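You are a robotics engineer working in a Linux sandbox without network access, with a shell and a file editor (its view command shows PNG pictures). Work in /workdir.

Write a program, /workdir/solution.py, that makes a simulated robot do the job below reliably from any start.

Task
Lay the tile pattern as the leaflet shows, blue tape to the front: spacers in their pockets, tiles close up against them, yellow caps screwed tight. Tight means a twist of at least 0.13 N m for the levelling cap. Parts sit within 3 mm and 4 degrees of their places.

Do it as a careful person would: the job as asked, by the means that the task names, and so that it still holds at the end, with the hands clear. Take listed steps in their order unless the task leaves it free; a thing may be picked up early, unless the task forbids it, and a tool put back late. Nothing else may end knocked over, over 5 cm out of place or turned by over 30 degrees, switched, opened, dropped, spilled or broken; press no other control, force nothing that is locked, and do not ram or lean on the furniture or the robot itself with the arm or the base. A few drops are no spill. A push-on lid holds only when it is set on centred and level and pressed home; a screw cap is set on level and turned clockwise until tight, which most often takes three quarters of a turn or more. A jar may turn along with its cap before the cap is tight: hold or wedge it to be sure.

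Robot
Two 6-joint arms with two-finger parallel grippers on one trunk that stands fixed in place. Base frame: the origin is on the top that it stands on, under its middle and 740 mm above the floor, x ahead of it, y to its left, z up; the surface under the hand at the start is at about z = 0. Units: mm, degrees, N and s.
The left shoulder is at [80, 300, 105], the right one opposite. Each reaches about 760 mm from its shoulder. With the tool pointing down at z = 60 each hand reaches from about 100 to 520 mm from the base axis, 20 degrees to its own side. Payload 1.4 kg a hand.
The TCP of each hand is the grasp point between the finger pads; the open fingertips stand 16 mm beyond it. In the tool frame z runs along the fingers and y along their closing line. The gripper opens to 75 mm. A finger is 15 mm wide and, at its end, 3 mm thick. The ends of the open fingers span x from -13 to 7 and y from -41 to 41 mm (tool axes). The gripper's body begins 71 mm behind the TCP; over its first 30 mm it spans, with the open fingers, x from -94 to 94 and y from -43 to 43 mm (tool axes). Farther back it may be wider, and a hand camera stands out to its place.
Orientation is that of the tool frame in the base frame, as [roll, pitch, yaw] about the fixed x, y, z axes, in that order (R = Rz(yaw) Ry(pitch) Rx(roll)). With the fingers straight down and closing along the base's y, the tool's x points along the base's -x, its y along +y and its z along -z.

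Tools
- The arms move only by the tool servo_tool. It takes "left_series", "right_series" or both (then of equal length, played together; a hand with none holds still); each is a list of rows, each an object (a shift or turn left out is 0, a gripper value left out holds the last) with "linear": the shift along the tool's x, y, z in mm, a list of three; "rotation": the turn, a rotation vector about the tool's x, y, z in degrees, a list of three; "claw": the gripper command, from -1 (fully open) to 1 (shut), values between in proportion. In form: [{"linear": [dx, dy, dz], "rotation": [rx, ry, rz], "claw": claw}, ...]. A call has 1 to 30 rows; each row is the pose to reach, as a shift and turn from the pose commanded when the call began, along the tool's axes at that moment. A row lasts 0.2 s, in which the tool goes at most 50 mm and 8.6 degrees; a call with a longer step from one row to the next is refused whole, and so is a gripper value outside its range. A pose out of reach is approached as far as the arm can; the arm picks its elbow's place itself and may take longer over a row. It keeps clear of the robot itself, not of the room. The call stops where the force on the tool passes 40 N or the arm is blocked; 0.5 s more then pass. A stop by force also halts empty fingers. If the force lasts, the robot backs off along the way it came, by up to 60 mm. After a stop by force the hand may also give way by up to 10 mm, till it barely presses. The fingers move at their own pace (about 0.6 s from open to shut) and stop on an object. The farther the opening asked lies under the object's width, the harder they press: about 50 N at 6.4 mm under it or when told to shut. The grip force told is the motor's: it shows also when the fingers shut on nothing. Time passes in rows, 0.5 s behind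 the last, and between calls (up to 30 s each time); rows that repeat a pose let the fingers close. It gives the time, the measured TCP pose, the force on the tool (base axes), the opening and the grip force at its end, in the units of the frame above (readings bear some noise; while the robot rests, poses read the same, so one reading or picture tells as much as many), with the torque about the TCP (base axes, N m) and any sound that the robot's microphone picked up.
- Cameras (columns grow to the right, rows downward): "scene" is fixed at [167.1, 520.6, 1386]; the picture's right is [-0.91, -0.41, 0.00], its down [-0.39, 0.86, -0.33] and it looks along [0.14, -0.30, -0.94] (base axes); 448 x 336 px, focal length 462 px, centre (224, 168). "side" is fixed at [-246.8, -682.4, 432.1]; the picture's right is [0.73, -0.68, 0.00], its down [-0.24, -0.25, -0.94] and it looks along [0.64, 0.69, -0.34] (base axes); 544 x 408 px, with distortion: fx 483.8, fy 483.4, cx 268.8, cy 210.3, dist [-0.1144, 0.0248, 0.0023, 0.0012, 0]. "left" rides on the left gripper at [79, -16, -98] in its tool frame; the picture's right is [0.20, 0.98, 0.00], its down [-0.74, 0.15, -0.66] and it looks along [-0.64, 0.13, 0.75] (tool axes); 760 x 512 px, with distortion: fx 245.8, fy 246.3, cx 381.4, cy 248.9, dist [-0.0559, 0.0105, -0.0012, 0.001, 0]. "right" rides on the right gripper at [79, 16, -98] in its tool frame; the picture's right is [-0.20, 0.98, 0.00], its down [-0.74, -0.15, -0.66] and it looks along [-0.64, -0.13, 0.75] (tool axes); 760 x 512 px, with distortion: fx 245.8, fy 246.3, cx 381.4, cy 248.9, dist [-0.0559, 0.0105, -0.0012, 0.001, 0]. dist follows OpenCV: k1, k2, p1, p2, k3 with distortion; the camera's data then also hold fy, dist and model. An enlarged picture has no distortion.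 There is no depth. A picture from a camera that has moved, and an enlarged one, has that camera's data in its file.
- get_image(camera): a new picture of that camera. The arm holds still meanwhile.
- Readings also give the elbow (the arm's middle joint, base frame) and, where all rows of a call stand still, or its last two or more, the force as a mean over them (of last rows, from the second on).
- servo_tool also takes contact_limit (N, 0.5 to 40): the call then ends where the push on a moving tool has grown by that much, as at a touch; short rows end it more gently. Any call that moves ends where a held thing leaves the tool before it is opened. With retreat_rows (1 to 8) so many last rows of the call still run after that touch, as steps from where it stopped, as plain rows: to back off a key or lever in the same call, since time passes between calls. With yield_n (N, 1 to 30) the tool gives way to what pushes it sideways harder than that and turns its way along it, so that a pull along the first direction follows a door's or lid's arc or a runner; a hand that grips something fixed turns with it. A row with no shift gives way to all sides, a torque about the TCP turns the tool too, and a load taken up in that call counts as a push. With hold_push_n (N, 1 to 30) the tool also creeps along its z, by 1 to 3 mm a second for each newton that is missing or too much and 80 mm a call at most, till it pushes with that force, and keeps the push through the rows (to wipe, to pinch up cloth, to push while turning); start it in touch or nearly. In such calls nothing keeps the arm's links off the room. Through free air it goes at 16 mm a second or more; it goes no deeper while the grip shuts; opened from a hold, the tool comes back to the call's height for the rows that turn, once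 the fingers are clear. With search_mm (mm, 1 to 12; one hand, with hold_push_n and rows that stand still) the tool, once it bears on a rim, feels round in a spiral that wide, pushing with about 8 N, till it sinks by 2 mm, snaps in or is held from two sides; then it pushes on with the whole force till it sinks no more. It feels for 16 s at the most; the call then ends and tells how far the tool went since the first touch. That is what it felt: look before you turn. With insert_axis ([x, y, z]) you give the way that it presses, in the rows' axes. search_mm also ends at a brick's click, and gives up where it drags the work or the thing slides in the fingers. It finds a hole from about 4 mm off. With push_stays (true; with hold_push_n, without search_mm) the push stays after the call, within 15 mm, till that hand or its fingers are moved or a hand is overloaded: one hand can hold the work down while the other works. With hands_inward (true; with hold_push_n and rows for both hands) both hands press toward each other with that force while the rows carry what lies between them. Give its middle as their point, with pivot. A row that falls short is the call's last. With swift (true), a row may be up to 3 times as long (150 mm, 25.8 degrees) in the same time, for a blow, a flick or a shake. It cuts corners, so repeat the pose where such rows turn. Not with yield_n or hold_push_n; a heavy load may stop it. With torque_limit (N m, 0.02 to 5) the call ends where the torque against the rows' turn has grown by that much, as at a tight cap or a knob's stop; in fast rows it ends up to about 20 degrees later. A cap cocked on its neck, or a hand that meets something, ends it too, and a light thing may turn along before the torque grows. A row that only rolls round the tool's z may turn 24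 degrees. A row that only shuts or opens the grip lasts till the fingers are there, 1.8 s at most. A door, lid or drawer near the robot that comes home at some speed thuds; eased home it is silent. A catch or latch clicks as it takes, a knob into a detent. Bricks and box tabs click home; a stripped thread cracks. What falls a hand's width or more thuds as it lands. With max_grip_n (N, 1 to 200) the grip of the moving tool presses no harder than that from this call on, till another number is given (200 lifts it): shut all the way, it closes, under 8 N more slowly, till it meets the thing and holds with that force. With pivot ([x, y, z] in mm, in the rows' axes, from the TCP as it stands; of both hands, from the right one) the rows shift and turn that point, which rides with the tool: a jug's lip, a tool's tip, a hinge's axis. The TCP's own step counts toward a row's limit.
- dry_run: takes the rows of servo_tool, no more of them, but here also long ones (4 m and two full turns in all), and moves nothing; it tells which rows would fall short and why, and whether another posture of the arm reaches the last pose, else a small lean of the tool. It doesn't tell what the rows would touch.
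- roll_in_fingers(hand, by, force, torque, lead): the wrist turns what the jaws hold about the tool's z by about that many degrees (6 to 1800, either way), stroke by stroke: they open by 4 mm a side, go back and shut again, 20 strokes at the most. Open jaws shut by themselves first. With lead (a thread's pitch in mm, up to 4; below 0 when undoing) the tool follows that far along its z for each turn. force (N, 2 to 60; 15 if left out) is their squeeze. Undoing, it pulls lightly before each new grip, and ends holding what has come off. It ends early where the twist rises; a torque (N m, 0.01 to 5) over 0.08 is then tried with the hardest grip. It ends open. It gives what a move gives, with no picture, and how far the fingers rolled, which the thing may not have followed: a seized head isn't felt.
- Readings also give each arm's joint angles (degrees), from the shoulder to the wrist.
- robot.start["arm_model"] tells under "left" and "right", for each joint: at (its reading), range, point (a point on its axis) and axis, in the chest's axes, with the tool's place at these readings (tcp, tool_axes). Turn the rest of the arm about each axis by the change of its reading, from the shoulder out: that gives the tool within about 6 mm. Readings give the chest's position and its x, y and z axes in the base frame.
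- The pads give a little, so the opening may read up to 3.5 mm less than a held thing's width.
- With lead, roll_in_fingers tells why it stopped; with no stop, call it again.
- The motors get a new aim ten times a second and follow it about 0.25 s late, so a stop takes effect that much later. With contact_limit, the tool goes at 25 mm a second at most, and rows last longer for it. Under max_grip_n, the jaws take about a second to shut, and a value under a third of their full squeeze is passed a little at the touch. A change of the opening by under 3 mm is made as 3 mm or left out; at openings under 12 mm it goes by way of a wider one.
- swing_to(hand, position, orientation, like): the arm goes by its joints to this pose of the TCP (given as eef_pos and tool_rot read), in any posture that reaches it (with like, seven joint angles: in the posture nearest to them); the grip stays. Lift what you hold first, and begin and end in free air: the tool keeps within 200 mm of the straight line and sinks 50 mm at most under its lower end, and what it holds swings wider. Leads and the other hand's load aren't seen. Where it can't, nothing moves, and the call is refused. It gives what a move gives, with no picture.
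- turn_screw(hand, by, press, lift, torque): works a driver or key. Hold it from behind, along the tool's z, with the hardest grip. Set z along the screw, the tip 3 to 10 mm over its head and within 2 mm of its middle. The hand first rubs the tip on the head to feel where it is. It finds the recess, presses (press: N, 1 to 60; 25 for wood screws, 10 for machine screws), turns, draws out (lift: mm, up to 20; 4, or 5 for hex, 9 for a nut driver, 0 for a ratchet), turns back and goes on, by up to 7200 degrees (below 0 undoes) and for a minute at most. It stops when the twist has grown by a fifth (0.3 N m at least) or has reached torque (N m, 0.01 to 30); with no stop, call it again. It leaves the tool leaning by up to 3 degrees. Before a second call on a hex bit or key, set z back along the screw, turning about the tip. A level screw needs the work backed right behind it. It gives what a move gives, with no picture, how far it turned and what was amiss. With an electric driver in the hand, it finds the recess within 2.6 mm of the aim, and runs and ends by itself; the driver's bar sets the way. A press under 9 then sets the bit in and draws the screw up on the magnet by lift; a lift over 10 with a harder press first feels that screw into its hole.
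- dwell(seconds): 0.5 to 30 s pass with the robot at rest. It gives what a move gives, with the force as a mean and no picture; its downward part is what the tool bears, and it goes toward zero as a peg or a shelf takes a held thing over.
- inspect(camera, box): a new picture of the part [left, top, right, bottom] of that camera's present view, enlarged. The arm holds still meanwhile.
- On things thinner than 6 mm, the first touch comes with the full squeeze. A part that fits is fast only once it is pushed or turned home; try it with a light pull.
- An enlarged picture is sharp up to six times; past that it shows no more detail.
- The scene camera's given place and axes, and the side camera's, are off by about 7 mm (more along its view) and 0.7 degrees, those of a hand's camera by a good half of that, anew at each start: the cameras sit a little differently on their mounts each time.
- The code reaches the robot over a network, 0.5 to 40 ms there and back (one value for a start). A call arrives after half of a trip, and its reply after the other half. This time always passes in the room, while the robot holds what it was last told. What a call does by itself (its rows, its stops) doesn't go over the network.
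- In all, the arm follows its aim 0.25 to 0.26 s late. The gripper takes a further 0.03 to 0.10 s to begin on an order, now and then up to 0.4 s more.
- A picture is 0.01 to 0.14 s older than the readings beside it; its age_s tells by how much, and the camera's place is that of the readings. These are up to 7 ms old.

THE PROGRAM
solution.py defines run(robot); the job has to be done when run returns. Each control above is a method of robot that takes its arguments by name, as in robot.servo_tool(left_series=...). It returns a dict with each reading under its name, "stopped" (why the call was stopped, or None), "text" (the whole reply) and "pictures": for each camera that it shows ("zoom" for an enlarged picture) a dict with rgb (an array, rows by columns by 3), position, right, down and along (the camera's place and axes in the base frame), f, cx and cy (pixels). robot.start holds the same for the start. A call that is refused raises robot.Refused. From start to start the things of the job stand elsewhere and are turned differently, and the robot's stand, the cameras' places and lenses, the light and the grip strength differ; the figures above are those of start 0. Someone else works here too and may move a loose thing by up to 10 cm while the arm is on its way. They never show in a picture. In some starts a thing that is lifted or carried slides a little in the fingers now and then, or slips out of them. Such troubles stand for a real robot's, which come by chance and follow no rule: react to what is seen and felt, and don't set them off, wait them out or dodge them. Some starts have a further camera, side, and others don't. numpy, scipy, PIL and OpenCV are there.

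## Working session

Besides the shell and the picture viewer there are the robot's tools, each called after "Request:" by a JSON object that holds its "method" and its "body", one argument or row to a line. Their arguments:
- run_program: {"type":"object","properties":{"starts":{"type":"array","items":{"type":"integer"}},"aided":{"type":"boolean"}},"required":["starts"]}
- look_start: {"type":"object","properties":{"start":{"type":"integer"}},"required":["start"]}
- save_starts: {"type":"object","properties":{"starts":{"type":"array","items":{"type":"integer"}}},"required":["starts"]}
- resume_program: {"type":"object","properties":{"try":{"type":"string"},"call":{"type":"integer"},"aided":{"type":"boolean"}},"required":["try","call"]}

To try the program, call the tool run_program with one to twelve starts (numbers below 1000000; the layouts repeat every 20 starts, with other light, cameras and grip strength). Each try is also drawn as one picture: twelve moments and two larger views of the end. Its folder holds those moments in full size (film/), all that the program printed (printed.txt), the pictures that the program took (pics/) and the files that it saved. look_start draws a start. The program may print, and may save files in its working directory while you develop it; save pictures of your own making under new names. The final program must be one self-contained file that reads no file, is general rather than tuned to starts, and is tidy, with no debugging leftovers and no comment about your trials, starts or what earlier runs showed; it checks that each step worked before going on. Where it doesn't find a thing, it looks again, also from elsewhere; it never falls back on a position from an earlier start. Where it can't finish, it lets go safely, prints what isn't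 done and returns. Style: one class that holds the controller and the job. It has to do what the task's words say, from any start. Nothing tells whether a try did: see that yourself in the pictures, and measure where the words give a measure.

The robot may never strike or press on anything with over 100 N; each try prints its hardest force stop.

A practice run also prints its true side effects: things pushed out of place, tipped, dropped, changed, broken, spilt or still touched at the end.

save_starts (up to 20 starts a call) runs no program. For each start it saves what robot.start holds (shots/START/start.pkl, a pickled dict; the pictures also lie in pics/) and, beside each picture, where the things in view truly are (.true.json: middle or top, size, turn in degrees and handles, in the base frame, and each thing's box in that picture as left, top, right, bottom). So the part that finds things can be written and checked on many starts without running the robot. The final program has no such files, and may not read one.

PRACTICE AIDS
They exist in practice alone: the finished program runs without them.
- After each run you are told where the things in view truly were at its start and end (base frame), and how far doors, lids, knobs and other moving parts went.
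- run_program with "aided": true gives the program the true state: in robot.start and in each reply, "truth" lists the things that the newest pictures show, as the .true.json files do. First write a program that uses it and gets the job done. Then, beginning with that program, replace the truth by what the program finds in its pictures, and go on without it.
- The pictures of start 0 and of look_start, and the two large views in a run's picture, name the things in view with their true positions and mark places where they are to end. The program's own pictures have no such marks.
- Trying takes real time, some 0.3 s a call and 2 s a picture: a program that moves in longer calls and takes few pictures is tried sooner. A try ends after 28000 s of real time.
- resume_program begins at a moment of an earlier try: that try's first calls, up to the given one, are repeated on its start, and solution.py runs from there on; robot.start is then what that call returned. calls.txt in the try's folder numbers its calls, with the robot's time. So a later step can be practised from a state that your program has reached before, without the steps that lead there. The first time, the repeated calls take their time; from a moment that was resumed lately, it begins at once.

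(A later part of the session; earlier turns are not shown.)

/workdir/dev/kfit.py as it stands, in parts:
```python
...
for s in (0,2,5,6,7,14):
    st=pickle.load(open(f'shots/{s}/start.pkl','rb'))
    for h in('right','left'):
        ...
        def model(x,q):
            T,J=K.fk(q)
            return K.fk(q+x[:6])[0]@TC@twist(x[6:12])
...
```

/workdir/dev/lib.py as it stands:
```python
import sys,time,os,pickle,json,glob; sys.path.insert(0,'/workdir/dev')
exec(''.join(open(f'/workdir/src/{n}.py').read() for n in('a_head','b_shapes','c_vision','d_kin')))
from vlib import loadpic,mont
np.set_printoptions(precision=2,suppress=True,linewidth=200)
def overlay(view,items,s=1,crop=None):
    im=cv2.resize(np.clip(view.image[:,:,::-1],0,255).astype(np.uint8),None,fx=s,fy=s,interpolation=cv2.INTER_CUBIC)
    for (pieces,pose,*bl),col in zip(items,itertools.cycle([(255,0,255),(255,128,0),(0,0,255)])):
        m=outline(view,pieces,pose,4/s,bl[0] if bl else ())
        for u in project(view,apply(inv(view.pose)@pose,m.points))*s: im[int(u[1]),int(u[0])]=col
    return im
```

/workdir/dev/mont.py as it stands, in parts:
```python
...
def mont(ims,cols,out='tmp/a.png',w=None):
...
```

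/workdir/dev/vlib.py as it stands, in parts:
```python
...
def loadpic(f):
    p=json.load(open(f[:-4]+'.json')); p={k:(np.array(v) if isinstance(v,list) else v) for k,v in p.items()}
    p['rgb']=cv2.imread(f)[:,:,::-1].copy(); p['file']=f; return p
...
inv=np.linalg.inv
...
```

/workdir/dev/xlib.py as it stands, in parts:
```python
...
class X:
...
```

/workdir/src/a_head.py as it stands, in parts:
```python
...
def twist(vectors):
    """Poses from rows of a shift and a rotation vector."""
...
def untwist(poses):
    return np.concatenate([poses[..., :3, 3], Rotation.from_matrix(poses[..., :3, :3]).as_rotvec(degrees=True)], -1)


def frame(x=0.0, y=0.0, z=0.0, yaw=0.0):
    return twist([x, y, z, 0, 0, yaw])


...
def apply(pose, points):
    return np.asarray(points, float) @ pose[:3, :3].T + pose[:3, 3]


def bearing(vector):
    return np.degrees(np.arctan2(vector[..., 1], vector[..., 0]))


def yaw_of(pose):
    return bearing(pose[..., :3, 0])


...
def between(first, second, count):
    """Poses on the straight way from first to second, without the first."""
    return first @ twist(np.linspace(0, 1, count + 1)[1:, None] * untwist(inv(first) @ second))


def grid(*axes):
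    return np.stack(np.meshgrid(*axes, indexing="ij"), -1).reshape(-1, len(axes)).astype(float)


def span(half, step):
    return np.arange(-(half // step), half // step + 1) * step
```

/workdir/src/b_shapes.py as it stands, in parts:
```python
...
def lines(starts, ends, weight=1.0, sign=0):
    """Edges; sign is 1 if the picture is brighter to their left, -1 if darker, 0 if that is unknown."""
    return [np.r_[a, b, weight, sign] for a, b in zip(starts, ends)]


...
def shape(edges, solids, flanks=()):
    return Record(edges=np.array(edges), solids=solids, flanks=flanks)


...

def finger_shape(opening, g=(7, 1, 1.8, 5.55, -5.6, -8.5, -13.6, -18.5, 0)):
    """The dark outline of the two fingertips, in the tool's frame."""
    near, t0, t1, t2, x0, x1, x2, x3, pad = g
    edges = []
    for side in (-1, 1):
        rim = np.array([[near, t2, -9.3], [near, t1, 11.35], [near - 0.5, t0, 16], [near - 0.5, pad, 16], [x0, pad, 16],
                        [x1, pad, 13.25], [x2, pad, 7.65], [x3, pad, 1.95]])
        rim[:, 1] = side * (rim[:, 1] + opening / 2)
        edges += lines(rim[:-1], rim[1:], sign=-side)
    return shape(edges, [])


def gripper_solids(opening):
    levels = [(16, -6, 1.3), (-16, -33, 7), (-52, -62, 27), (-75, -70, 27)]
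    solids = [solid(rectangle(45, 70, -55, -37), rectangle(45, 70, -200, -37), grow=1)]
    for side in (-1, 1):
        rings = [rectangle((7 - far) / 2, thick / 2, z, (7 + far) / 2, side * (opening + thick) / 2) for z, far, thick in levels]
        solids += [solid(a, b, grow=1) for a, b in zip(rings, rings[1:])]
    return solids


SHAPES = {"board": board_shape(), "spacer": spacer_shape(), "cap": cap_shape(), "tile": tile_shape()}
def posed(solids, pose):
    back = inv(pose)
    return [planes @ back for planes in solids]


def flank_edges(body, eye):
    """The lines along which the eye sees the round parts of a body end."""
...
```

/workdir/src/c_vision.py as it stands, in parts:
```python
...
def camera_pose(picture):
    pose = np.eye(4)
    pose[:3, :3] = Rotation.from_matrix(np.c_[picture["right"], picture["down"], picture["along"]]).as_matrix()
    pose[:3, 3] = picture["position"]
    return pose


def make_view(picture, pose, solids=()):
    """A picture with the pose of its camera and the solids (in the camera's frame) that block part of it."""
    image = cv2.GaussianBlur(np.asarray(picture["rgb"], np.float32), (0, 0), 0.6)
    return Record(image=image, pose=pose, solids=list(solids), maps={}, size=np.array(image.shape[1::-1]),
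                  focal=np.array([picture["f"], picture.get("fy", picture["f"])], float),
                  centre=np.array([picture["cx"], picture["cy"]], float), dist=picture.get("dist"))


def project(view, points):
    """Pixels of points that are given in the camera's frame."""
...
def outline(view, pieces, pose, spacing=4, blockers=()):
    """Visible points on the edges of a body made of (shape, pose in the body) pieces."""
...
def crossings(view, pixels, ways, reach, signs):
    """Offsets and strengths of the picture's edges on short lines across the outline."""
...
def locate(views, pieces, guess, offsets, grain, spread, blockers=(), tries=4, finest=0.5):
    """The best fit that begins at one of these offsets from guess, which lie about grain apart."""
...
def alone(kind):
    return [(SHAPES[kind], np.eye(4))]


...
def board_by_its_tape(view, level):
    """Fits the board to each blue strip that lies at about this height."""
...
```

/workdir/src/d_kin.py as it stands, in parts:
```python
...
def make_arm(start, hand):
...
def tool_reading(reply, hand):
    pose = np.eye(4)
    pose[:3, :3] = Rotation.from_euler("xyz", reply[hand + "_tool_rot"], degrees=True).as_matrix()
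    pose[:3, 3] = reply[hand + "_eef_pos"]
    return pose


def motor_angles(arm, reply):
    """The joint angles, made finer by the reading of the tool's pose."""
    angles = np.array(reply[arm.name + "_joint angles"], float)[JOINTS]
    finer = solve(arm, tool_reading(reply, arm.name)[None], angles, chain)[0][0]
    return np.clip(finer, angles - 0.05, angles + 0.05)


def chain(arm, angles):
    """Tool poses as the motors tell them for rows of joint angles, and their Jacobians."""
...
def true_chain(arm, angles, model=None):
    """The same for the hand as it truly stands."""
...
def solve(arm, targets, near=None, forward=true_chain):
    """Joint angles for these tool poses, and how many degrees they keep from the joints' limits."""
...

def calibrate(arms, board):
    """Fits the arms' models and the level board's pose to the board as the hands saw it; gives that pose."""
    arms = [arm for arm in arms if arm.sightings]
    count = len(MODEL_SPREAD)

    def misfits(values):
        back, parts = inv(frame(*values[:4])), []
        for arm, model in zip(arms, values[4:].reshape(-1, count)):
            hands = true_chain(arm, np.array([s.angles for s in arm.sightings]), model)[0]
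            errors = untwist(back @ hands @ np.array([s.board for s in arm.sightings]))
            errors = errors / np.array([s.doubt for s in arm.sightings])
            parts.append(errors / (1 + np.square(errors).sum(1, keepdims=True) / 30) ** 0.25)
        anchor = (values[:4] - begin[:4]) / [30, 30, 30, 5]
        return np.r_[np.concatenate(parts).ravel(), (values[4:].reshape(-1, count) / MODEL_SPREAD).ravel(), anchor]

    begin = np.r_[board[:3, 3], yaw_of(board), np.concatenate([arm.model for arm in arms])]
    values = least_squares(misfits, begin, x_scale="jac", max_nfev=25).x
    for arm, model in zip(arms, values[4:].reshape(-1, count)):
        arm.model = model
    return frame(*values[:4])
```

View /workdir/tmp/a.png

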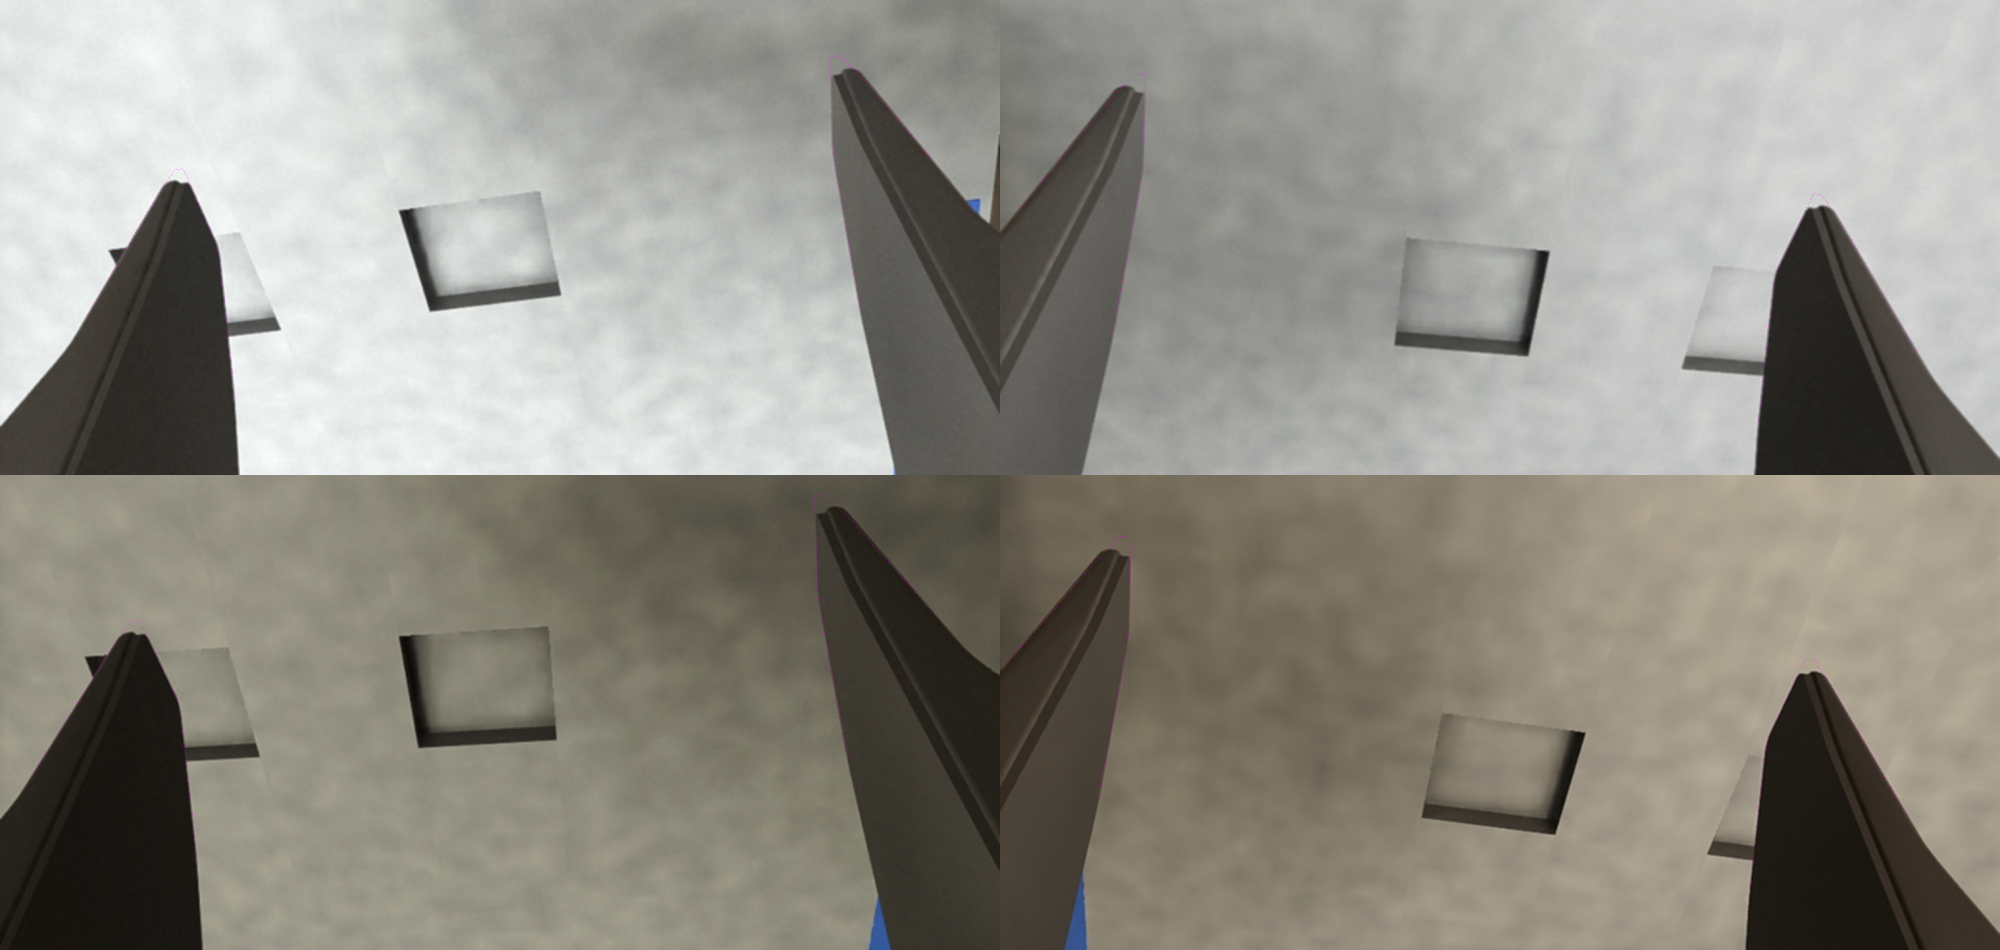

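```bash
cd /workdir; cat >> dev/lib.py <<'E'
def shape_opt(groups,make,g0,gs,spread,reaches,verbose=True):
    """groups: list of Record(views=[(view,arg)], pose, blockers). make(g,arg)->shape"""
    g=np.array(g0,float); gs=np.array(gs,float); free=np.nonzero(gs>0)[0]
    for G in groups: G.off=np.zeros(6)
    for reach in reaches:
        obs=[]
        for gi,G in enumerate(groups):
            pose=G.pose@twist(G.off)
            for v,arg in G.views:
                S=make(g,arg); m=outline(v,[(S,np.eye(4))],pose,4,getattr(G,'blockers',()))
                if len(m.points)<6: continue
                tc=inv(v.pose); eye=inv(tc@pose)[:3,3]
                def E(S): return np.r_[S.edges,flank_edges(S,eye)]
                e=E(S)[m.index]; t=norm(m.points-e[:,:3],axis=1)/norm(e[:,3:6]-e[:,:3],axis=1)
                loc=apply(tc@pose,m.points); px=project(v,loc); w=project(v,apply(tc@pose,m.points+.1*m.ways))-px; w/=norm(w,axis=1)[:,None]+1e-12; n=np.c_[w[:,1],-w[:,0]]
                win=np.maximum(reach*v.focal[0]/loc[:,2],2.); pl,stg=crossings(v,px,w,win,m.signs)
                vo=stg*np.exp(-.5*(pl/(win[:,None]*.6))**2); b=vo.argmax(1); r=np.arange(len(b)); d=pl[r,b]; wt=vo[r,b]
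                Jp=np.stack([((project(v,apply(tc@G.pose@twist(G.off+.01*k),m.points))-px)*n).sum(1)/.01 for k in np.eye(6)],1)
                Jg=[]
                for k in free:
                    g2=g.copy(); g2[k]+=.01; e2=E(make(g2,arg))[m.index]; P=e2[:,:3]+t[:,None]*(e2[:,3:6]-e2[:,:3]); Jg.append(((project(v,apply(tc@pose,P))-px)*n).sum(1)/.01)
                obs.append((gi,np.array(Jg).T,Jp,d,wt,m.index,d*loc[:,2]/v.focal[0]))
        N=len(free)+6*len(groups); H=np.zeros((N,N)); bb=np.zeros(N)
        for gi,Jg,Jp,d,wt,_,_ in obs:
            idx=np.r_[np.arange(len(free)),len(free)+6*gi+np.arange(6)]; J=np.c_[Jg,Jp]; H[np.ix_(idx,idx)]+=J.T@(J*wt[:,None]); bb[idx]+=J.T@(wt*d)
        pr=1/np.r_[gs[free],np.tile(spread,len(groups))]**2; x0=np.r_[(g-g0)[free],np.concatenate([G.off for G in groups])]
        dx=np.linalg.solve(H+np.diag(pr),bb-pr*x0); g[free]+=dx[:len(free)]
        for gi,G in enumerate(groups): G.off+=dx[len(free)+6*gi:][:6]
    if verbose: print('g',g,'q %.2f'%np.mean(np.concatenate([o[4] for o in obs])),'rms px %.2f'%np.sqrt(np.average(np.concatenate([o[3] for o in obs])**2,weights=np.concatenate([o[4] for o in obs]))),'\n sd',np.sqrt(np.diag(inv(H+np.diag(pr))))[:len(free)])
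    return g,obs
E
cat > dev/t.py <<'E'
from lib import *
def make(g,w):
    edges=[]
    for side in(-1,1):
        rim=np.array(g).reshape(-1,3).copy(); rim[:,1]=side*(rim[:,1]+w/2)
        k=len(rim)-1 if (w>40) else 3
        edges+=lines(rim[:k],rim[1:k+1],sign=-side)
    return shape(edges,[])
g0=np.array([[7,5.55,-9.3],[7,2.2,11.35],[6.5,1.2,16],[6.5,-.5,16],[-5.6,-.5,16],[-8.5,-.5,13.25],[-13.6,-.5,7.65],[-18.5,-.5,1.95]]).ravel()
gs=np.array([[0,1,0],[0,1,0],[0,1,0],[1,1,0],[2,1,0],[2,1,0],[2,1,0],[2,1,0]]).ravel()
groups=[]
for s in(0,2,5,6,7,14):
  st=pickle.load(open(f'shots/{s}/start.pkl','rb'))
  for h in('right','left'):
    a=make_arm(st,h); zs=sorted(glob.glob(f'runs/006_start{s}/pics/*_zoom.png')); zs=[z for z in zs if loadpic(z)['f']>900]
    zs=zs[:4] if h=='right' else zs[4:]
    vs=[(make_view(loadpic(z),a.camera),w) for z,w in zip(zs[:3],(74.9,50.6,26.2))]
    f=locate([vs[0][0]],[(finger_shape(74.9),np.eye(4))],np.eye(4),grid(span(12,1),span(9,1),span(12,1),[0],[0],[0]),1,[6,6,6,.1,.1,.1],finest=.4)
    groups.append(Record(views=vs,pose=frame(*f.pose[:3,3])))
g,obs=shape_opt(groups,make,g0,gs,[5,5,5,.4,.4,.4],[2.5,2.5,2,1.5,1,1,.7,.5,.5,.4,.4])
print(g.reshape(-1,3)); X=np.array([untwist(G.pose@twist(G.off)) for G in groups]); print(X,X.mean(0))
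mont([overlay(v,[([(make(g,w),np.eye(4))],G.pose@twist(G.off))],2)[300:] for G in groups[:2] for v,w in G.views],2,w=1000)
E
python3 dev/t.py
```

```text
g [  7.     6.95  -9.3    7.     3.45  11.35   6.5    2.72  16.     5.69   0.39  16.    -4.56   0.36  16.    -7.35   0.36  13.25 -12.17   0.32   7.65 -17.19   0.28   1.95] q 0.93 rms px 0.56 
 sd [0.02 0.01 0.02 0.03 0.02 0.11 0.02 0.13 0.02 0.11 0.02 0.15 0.03]
[[  7.     6.95  -9.3 ]
 [  7.     3.45  11.35]
 [  6.5    2.72  16.  ]
 [  5.69   0.39  16.  ]
 [ -4.56   0.36  16.  ]
 [ -7.35   0.36  13.25]
 [-12.17   0.32   7.65]
 [-17.19   0.28   1.95]]
[[-4.98  1.21  2.66  0.07 -0.55  0.41]
 [-5.09  0.62 -4.27 -0.64 -0.49 -0.14]
 [ 2.9  -1.16 -1.08  0.37 -0.35 -0.41]
 [-1.54 -3.22 -0.73 -0.45 -0.18 -0.51]
 [ 1.22 -0.55 -0.5   0.47 -0.4   0.15]
 [-2.99 -0.4  -4.07 -0.72 -0.71 -0.08]
 [-3.53  1.2   2.62  0.22 -0.44  0.27]
 [ 0.31  5.1   6.81 -0.73 -0.28 -0.24]
 [-5.31  0.18  6.29  0.41 -0.35  0.07]
 [ 5.73 -0.82 -9.48 -0.8  -0.51 -0.1 ]
 [-2.48  4.95  0.83  0.2  -0.25 -0.5 ]
 [-0.95  1.46 -3.53 -0.72 -0.54 -0.03]] [-1.39  0.71 -0.37 -0.19 -0.42 -0.09]
```

View /workdir/tmp/a.png

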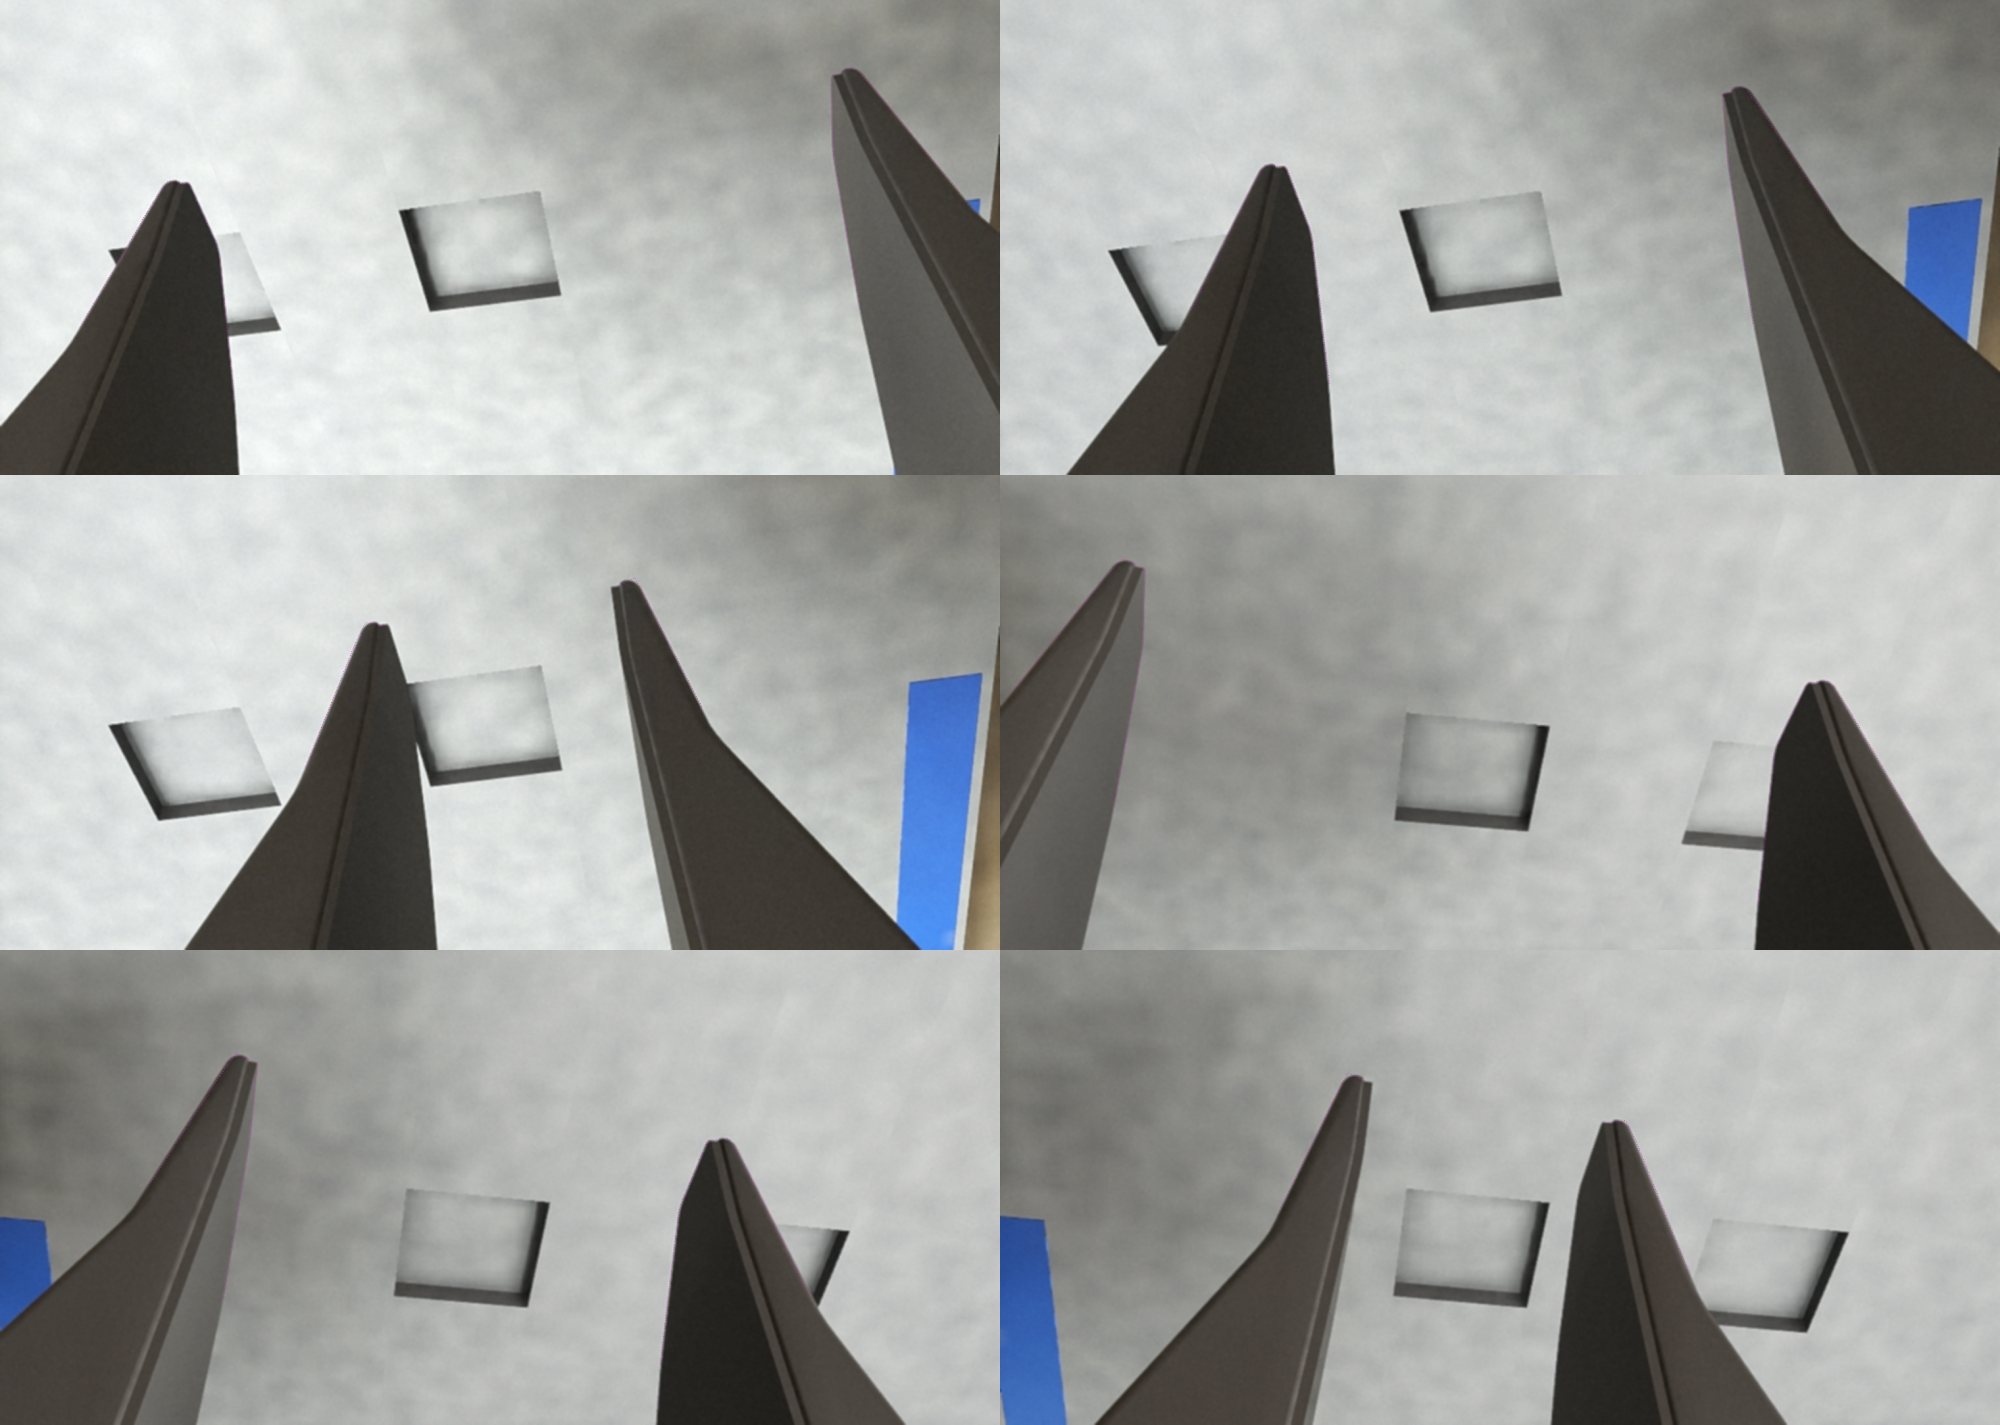

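```bash
cd /workdir; sed -i 's/^gs=.*/gs=np.array([[2,1,0],[1,1,0],[0,1,0],[1,1,.3],[2,1,.3],[2,1,0],[2,1,0],[2,1,0]]).ravel()/; s/\[5,5,5,.4,.4,.4\]/[5,5,5,.15,.15,.15]/' dev/t.py; python3 dev/t.py
```

```text
g [  6.98   6.98  -9.3    6.59   3.63  11.35   6.5    2.64  16.     5.49   0.36  16.31  -4.78   0.34  16.33  -7.77   0.33  13.25 -12.56   0.29   7.65 -17.55   0.27   1.95] q 0.93 rms px 0.56 
 sd [0.07 0.03 0.07 0.03 0.03 0.08 0.03 0.12 0.13 0.02 0.11 0.18 0.02 0.17 0.02 0.2  0.03]
[[  6.98   6.98  -9.3 ]
 [  6.59   3.63  11.35]
 [  6.5    2.64  16.  ]
 [  5.49   0.36  16.31]
 [ -4.78   0.34  16.33]
 [ -7.77   0.33  13.25]
 [-12.56   0.29   7.65]
 [-17.55   0.27   1.95]]
[[-4.8   1.2   2.24  0.02 -0.09  0.37]
 [-4.91  0.63 -4.69 -0.57 -0.02 -0.1 ]
 [ 3.08 -1.16 -1.49  0.33  0.06 -0.4 ]
 [-1.36 -3.2  -1.13 -0.38  0.12 -0.44]
 [ 1.4  -0.56 -0.91  0.41  0.    0.11]
 [-2.81 -0.39 -4.5  -0.65 -0.16 -0.05]
 [-3.35  1.2   2.21  0.17 -0.02  0.23]
 [ 0.5   5.11  6.37 -0.62  0.09 -0.18]
 [-5.12  0.17  5.88  0.35  0.03  0.04]
 [ 5.91 -0.82 -9.9  -0.73 -0.04 -0.07]
 [-2.31  4.95  0.44  0.19  0.1  -0.48]
 [-0.77  1.46 -3.95 -0.64 -0.07 -0.  ]] [-1.21  0.72 -0.79 -0.18  0.   -0.08]
```

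```bash
cd /workdir; df -h . | tail -1; python3 - <<'E'
import re
s=open('src/b_shapes.py').read()
a=s.index('def finger_shape'); b=s.index('def gripper_solids')
s=s[:a]+'''def finger_shape(opening):
    """The dark outline of the two fingertips, in the tool's frame."""
    edges = []
    for side in (-1, 1):
        rim = np.array([[7, 7, -9.6], [6.6, 3.6, 11], [6.5, 2.65, 15.7], [5.5, 0.35, 16], [-4.8, 0.35, 16],
                        [-7.8, 0.35, 13], [-12.6, 0.3, 7.4], [-17.5, 0.3, 1.7]])
        rim[:, 1] = side * (rim[:, 1] + opening / 2)
        edges += lines(rim[:-1], rim[1:], sign=-side)
    return shape(edges, [])


'''+s[b:]
s=s.replace('levels = [(16, -6, 1.3), (-16, -33, 7), (-52, -62, 27), (-75, -70, 27)]','levels = [(16, -5, 2.7), (-10, -28, 7.2), (-52, -62, 29), (-75, -70, 29)]')
open('src/b_shapes.py','w').write(s)
s=open('src/d_kin.py').read()
s=s.replace("np.array([s.board for s in arm.sightings]))","arm.camera @ np.array([s.board for s in arm.sightings]))")
s=s.replace('''def calibrate(arms''','''def solve_leaning(arm, targets, near=None):
    """As solve, but where a pose is too far or too high for the wrist, the tool leans out about its tips."""
    targets = targets.copy()
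    for _ in range(10):
        angles, room = solve(arm, targets, near)
        excess = angles[:, 3] - (arm.limits[3, 1] - 1.5)
        if excess.max() < 0.3:
            break
        toward = np.radians(angles[:, 0] * arm.axes[0, 2])
        axes = np.c_[np.sin(toward), -np.cos(toward), 0 * toward] * np.clip(0.55 * excess, 0, 15)[:, None]
        tips = targets[:, :3, 3] + FINGERTIP * targets[:, :3, 2]
        targets[:, :3, :3] = Rotation.from_rotvec(axes, degrees=True).as_matrix() @ targets[:, :3, :3]
        targets[:, :3, 3] = tips - FINGERTIP * targets[:, :3, 2]
        near = angles
    return angles, room


def calibrate(arms''')
open('src/d_kin.py','w').write(s)
E
cat > src/e_motion.py <<'E'
class TileSetter:
    """Drives the two arms and does the job."""

    def __init__(self, robot):
        self.robot = robot
        self.reply = robot.start
        self.arms = {hand: make_arm(robot.start, hand) for hand in HANDS}
        self.active = None
        self.board = None
        self.parts = []

    # Moving

    def hand(self, arm):
        """Where the hand truly is."""
        return true_chain(arm, (arm.motors - arm.play)[None])[0][0]

    def opening(self, arm):
        return self.reply[arm.name + "_gripper_width"]

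    def send(self, arm, commands, opening=None, **options):
        """Has the servo follow these commanded poses; gives the reason if it stopped."""
        poses, last = [], arm.command
        for command in commands:
            step = untwist(inv(last) @ command)
            poses += list(between(last, command, int(max(norm(step[:3]) / 46, norm(step[3:]) / 8)) + 1))
            last = command
        for first in range(0, len(poses), 30):
            batch = np.array(poses[first:first + 30])
            rows = [{"linear": step[:3].tolist(), "rotation": step[3:].tolist()} for step in untwist(inv(arm.command) @ batch)]
            if opening is not None:
                rows[0]["claw"] = float(np.clip(1 - 2 * opening / FULL_OPENING, -1, 1))
            self.reply = self.robot.servo_tool(**{arm.name + "_series": rows}, **options)
            arm.motors = motor_angles(arm, self.reply)
            if self.reply["stopped"]:
                arm.command = tool_reading(self.reply, arm.name)
                return self.reply["stopped"]
            arm.command = batch[-1]
        return None

    def follow(self, arm, path, touching=False, **options):
        """Takes the joints through these angles, commanding ahead of them by their sag, friction and backlash."""
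        last, commands = arm.motors - arm.play, []
        for angles in path:
            moves = np.abs(angles - last) > 0.025
            arm.drive = np.where(moves, np.sign(angles - last), arm.drive)
            last = np.where(moves, angles, last)
            commands.append(last + arm.sag + arm.drive * (FRICTION + BACKLASH))
        commands = np.clip(commands, arm.limits[:, 0] + 0.1, arm.limits[:, 1] - 0.1)
        stopped = self.send(arm, chain(arm, commands)[0], **options)
        arm.play = arm.drive * BACKLASH
        if not stopped and not touching:
            arm.sag = np.clip(commands[-1] - arm.motors - arm.drive * FRICTION, -4, 4)
        return stopped

    def move(self, arm, *targets, step=12, **options):
        """Straight moves from pose to pose."""
        poses = [self.hand(arm)]
        for target in targets:
            change = untwist(inv(poses[-1]) @ target)
            poses += list(between(poses[-1], target, int(max(norm(change[:3]) / step, norm(change[3:]) / 6)) + 1))
        return self.follow(arm, solve_leaning(arm, np.array(poses[1:]), arm.motors)[0], **options)

    def settle(self, arm, target, within=0.6, tries=4):
        """Corrects the hand's pose till the fingertips are that near to the target's."""
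        for _ in range(tries):
            error = untwist(frame(z=-FINGERTIP) @ inv(target) @ self.hand(arm) @ frame(z=FINGERTIP))
            if norm(error[:3]) < within and norm(error[3:]) < within:
                break
            self.move(arm, target)

    def travel(self, arm, target, **options):
        """Up, across above everything, and down to the target."""
        if self.active not in (None, arm):
            self.park(self.active)
        self.active = arm
        here = self.hand(arm)
        hanging = max(FINGERTIP, norm(arm.held.in_hand[:3, 3]) + 6) if arm.held else FINGERTIP
        level = self.board[2, 3] + HEIGHT["spacer"] + 14 + hanging
        tops = np.array([frame(z=max(level - pose[2, 3], 0)) @ pose for pose in (here, target)])
        rise = solve_leaning(arm, between(here, tops[0], int((tops[0, 2, 3] - here[2, 3]) / 14) + 1), arm.motors)[0]
        fall = solve_leaning(arm, between(target, tops[1], int((tops[1, 2, 3] - target[2, 3]) / 14) + 1))[0][::-1]
        fall = np.r_[fall, solve_leaning(arm, target[None])[0]]
        change = fall[0] - rise[-1]
        count = int(max(norm(tops[1, :3, 3] - tops[0, :3, 3]) / 34, abs(change[5]) / 7, np.abs(change).max() / 7)) + 2
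        share = np.linspace(0, 1, count + 1)[1:-1]
        share -= 0.07 * np.sin(2 * np.pi * share)
        swing = rise[-1] + share[:, None] * change
        poses = true_chain(arm, swing)[0]
        bulge = (1 - np.cos(np.radians(change[0] / 2))) * 4 * share * (1 - share)
        poses[:, :2, 3] -= bulge[:, None] * (poses[:, :2, 3] - arm.foot[:2])
        poses[:, 2, 3] = tops[0, 2, 3] + share * (tops[1, 2, 3] - tops[0, 2, 3])
        return self.follow(arm, np.r_[rise, solve_leaning(arm, poses, swing)[0], fall], **options)

    def park(self, arm):
        """Takes the arm out of the other one's way."""
        self.active = arm
        self.travel(arm, frame(*arm.foot[:2], 150, 25 * SIDE[arm.name]) @ frame(x=250) @ DOWN)
        self.active = None

    def set_fingers(self, arm, opening, **options):
        self.send(arm, [arm.command], opening, **options)

E
cat > src/f_look.py <<'E'
    # Looking

    def look(self, arm, points=None):
        """A picture from the hand: the whole of it, or the part that shows these points, enlarged."""
        camera = self.hand(arm) @ arm.camera
        if points is None:
            picture = self.robot.get_image(camera=arm.name)["pictures"][arm.name]
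        else:
            pixels, size = project(arm.lens, apply(inv(camera), points)), arm.lens.size
            extent = size * np.clip((np.ptp(pixels, axis=0) / size).max(), 1 / 5, 0.9)
            corner = np.clip((pixels.min(0) + pixels.max(0) - extent) / 2, 0, size - extent)
            box = np.r_[corner, corner + extent].round().tolist()
            picture = self.robot.inspect(camera=arm.name, box=box)["pictures"]["zoom"]
        return make_view(picture, camera, posed(gripper_solids(self.opening(arm)), inv(arm.camera)))

    def outlook(self, arm, point, distance):
        """A pose from which the camera sees this point clear of the fingers, or None."""
        choices = grid(span(100, 20), np.arange(0, 26, 5))
        toward = bearing(point - arm.foot)
        poses = twist(np.outer(toward + choices[:, 0], np.eye(6)[5])) @ twist(np.outer(-choices[:, 1], np.eye(6)[4])) @ DOWN
        poses[:, :3, 3] = point - poses[:, :3, :3] @ (arm.camera[:3, 3] + distance * np.array([-0.33, 0, 0.944]))
        angles, room = solve(arm, poses)
        cost = choices[:, 1] + 0.05 * np.abs(choices[:, 0]) + 0.03 * np.abs(angles - arm.motors).max(1)
        usable = (room > 2) & (poses[:, 2, 3] > self.board[2, 3] + 60) & (norm(poses[:, :2, 3] - arm.foot[:2], axis=1) > 170)
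        return poses[np.where(usable, cost, np.inf).argmin()] if usable.any() else None

    # Calibrating

    def find_board(self):
        picture = self.robot.start["pictures"]["scene"]
        fit = board_by_its_tape(make_view(picture, camera_pose(picture)), 2 * BOARD_THICKNESS)
        self.board = frame(*fit.pose[:3, 3], yaw_of(fit.pose))

    def find_fingers(self, arm):
        """Learns how the camera sits on the hand from a picture of the open fingers."""
        hand = self.hand(arm)
        view = self.look(arm, apply(hand, grid([-12, 16], [-52, 52], [0, 24])))
        view.solids = []
        offsets = grid(span(12, 1.2), span(11, 1.2), span(14, 1.2), [0], [0], [0])
        fit = locate([view], [(finger_shape(self.opening(arm)), np.eye(4))], hand, offsets, 1.2, [8, 8, 8, 0.03, 0.03, 0.03], finest=0.4)
        if not fit or fit.quality < 0.5:
            return False
        arm.camera = inv(twist(fit.offset)) @ arm.camera
        return True

    def calibrate_arm(self, arm):
        """Looks at the board from various postures and fits the arm's model to what it saw."""
        fingers_found = False
        postures = [(0, 8, 0, 125), (50, 5, 8, 125), (100, 15, -6, 90), (55, 22, -8, 70), (5, 25, 8, 110), (-45, 5, -8, 80), (-95, 10, 5, 100), (-20, 0, 0, 60)]
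        for turn, lean, roll, height in postures:
            toward = bearing(self.board[:3, 3] - arm.foot)
            pose = frame(*self.board[:3, 3] + [0, 0, height], toward - turn * SIDE[arm.name]) @ twist([0, 0, 0, roll, -lean, 0]) @ DOWN
            poses = twist(np.outer(np.arange(0, 250, 10), -np.r_[np.cos(np.radians(toward)), np.sin(np.radians(toward)), 0, 0, 0, 0])) @ pose
            self.travel(arm, poses[(solve(arm, poses)[1] > 2).argmax()], opening=FULL_OPENING)
            fingers_found = fingers_found or self.find_fingers(arm)
            view = self.look(arm)
            if len(arm.sightings) < 3:
                offsets = grid(span(60, 7), span(60, 7), span(12, 12), span(4, 4), span(4, 4), span(9, 3))
                fit = locate([view], alone("board"), self.board, offsets, 7, [40, 40, 20, 5, 5, 6], tries=6, finest=1.5)
            else:
                offsets = grid(span(18, 4), span(18, 4), span(8, 8), span(2, 2), span(2, 2), span(3, 1.5))
                fit = locate([view], alone("board"), self.board, offsets, 4, [15, 15, 10, 2, 2, 3], finest=1.5)
            if fit and fit.quality > 0.4:
                doubt = np.hypot(fit.doubt, [0.4, 0.4, 0.4, 0.08, 0.08, 0.08])
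                arm.sightings.append(Record(angles=arm.motors - arm.play, board=inv(view.pose) @ fit.pose, doubt=doubt))
                self.board = calibrate(self.arms.values(), self.board)

E
cat > dev/harness.py <<'E'


# ---- development harness (not part of the final program)
import pickle, time, traceback
np.set_printoptions(precision=2, suppress=True, linewidth=200)
LOG = []
class Spy:
    def __init__(s, robot): s._r = robot; s.start = robot.start; s.Refused = robot.Refused; s.n = 0; s.last = None
    def __getattr__(s, name):
        f = getattr(s._r, name)
        def call(**k):
            r = f(**k); s.n += 1; s.last = r
            if name in ('get_image', 'inspect'): s.pic = (s.n, 'zoom' if name == 'inspect' else k['camera'])
            else:
                LOG.append(dict(kind='call', n=s.n, name=name, k=k, r={a: b for a, b in r.items() if a not in ('pictures', 'truth')}))
                if r['stopped']: print('   STOP', s.n, r['stopped'])
            return r
        return call
JOB = None
_make_view, _locate, _refine = make_view, locate, refine
def make_view(picture, pose, solids=()):
    v = _make_view(picture, pose, solids); v.tag = getattr(JOB.robot, 'pic', None) if JOB else None; return v
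def locate(views, pieces, guess, offsets, grain, spread, blockers=(), **k):
    t = time.process_time(); f = _locate(views, pieces, guess, offsets, grain, spread, blockers, **k)
    names = [next((n for n, s in SHAPES.items() if s is p[0]), 'other') for p in pieces]
    LOG.append(dict(kind='fit', tags=[v.tag for v in views], pieces=list(zip(names, [p[1] for p in pieces])), guess=guess, fit=f and dict(vars(f)), grain=grain, spread=spread,
                    cpu=time.process_time() - t, by=traceback.extract_stack(limit=3)[-2].name, blockers=blockers))
    return f
def armstate(a): return {k: (v.copy() if isinstance(v, np.ndarray) else v) for k, v in vars(a).items() if k in ('name', 'model', 'sag', 'drive', 'play', 'command', 'motors', 'camera')}
class Dev(TileSetter):
    def look(s, arm, *a, **k):
        v = super().look(arm, *a, **k)
        LOG.append(dict(kind='view', tag=v.tag, pose=v.pose, arm=armstate(arm), opening=s.opening(arm), board=s.board, note=getattr(s, 'note', ''), held=arm.held and dict(vars(arm.held))))
        return v
    def follow(s, arm, path, **k):
        before = armstate(arm); r = super().follow(arm, path, **k)
        LOG.append(dict(kind='follow', n=s.robot.n, before=before, after=armstate(arm), goal=np.array(path[-1]), k=k, rows=len(path), by=traceback.extract_stack(limit=3)[-3].name)); return r
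    def say(s, *a): print('[%d %.0fs]' % (s.robot.n, s.reply['t']), *a)
def start_dev(robot, cls):
    global JOB
    JOB = cls(Spy(robot)); JOB.robot.pic = (0, 'scene'); return JOB
def save_log():
    pickle.dump(dict(log=LOG, start={k: v for k, v in JOB.robot.start.items() if k != 'pictures'}, board=JOB.board,
                     arms={h: {k: v for k, v in vars(a).items() if k != 'lens'} for h, a in JOB.arms.items()}, parts=JOB.parts), open('log.pkl', 'wb'))
E
cat > dev/e4.py <<'E'
def run(robot):
    j=start_dev(robot,Dev)
    try:
        j.find_board()
        for h in HANDS: j.park(j.arms[h])
        for h in HANDS:
            a=j.arms[h]; j.calibrate_arm(a); j.say(h,len(a.sightings),a.model[:6],j.board[:3,3],yaw_of(j.board))
            j.note='survey'
            for dy,dx in((250,-70),(250,70),(400,70),(400,-70)):
                p=j.board[:3,3]+[dx,SIDE[h]*dy,0]; T=j.outlook(a,p,230)
                if T is None: j.say('no outlook',p); continue
                j.travel(a,T); j.look(a)
            j.note=''
        j.say('done')
    finally: save_log()
E
cat > dev/build.sh <<'E'
cd /workdir; cat src/[a-y]_*.py dev/harness.py "$@" > solution.py; python3 -m py_compile solution.py
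E
sh dev/build.sh dev/e4.py
```

```text
/dev/vda        252G  1.9G   80G   3% /
```

Request:
{"method": "run_program", "body": {
  "starts": [0],
  "aided": true
}}

```text
start 0: the program ran to its end; ended at 97 s after 53 calls; force stops 0; side effects: none; picture: runs/007_start0/film.png
truly, at the start (base frame, mm): backer board middle [370.0, 40.0, 23.0], turned -90.0 degrees; glazed tile middle [370.0, 425.0, 23.0], turned -90.0 degrees; glazed tile middle [265.0, 295.0, 23.0], turned -90.0 degrees; glazed tile middle [370.0, -215.0, 23.0], turned -90.0 degrees; glazed tile middle [475.0, 295.0, 23.0], turned -90.0 degrees; glazed tile middle [475.0, -215.0, 23.0], turned -90.0 degrees; glazed tile middle [265.0, 425.0, 23.0], turned -90.0 degrees; glazed tile middle [265.0, -215.0, 23.0], turned -90.0 degrees; glazed tile middle [370.0, 295.0, 23.0], turned -90.0 degrees; glazed tile middle [475.0, 425.0, 23.0], turned -90.0 degrees; levelling spacer middle [250.0, -310.0, 32.0], turned -90.0 degrees; levelling spacer middle [330.0, -310.0, 32.0], turned -90.0 degrees; levelling spacer middle [410.0, -310.0, 32.0], turned -90.0 degrees; levelling spacer middle [490.0, -310.0, 32.0], turned -90.0 degrees; levelling cap middle [250.0, -372.0, 24.0], turned -90.0 degrees; levelling cap middle [328.0, -390.0, 24.0], turned -78.0 degrees
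truly, at the end (base frame, mm): backer board middle [370.0, 40.0, 23.0], turned -90.0 degrees; glazed tile middle [370.0, 425.0, 23.0], turned -90.0 degrees; glazed tile middle [265.0, 295.0, 23.0], turned -90.0 degrees; glazed tile middle [370.0, -215.0, 23.0], turned -90.0 degrees; glazed tile middle [475.0, 295.0, 23.0], turned -90.0 degrees; glazed tile middle [475.0, -215.0, 23.0], turned -90.0 degrees; glazed tile middle [265.0, 425.0, 23.0], turned -90.0 degrees; glazed tile middle [265.0, -215.0, 23.0], turned -90.0 degrees; glazed tile middle [370.0, 295.0, 23.0], turned -90.0 degrees; glazed tile middle [475.0, 425.0, 23.0], turned -90.0 degrees; levelling spacer middle [250.0, -310.0, 32.0], turned -90.0 degrees; levelling spacer middle [330.0, -310.0, 32.0], turned -90.0 degrees; levelling spacer middle [410.0, -310.0, 32.0], turned -90.0 degrees; levelling spacer middle [490.0, -310.0, 32.0], turned -90.0 degrees; levelling cap middle [250.0, -372.0, 24.0], turned -90.0 degrees; levelling cap middle [328.0, -390.0, 24.0], turned -78.0 degrees
[19 36s] left 8 [-0.05 -0.2  -0.24  1.14  2.13 -3.  ] [366.4   45.68  26.09] -89.5902942221755
[45 87s] right 8 [ 0.39 -0.25  0.32 -1.32 -0.48 -0.85] [368.85  46.88  25.44] -89.10110771509264
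[53 97s] done
```

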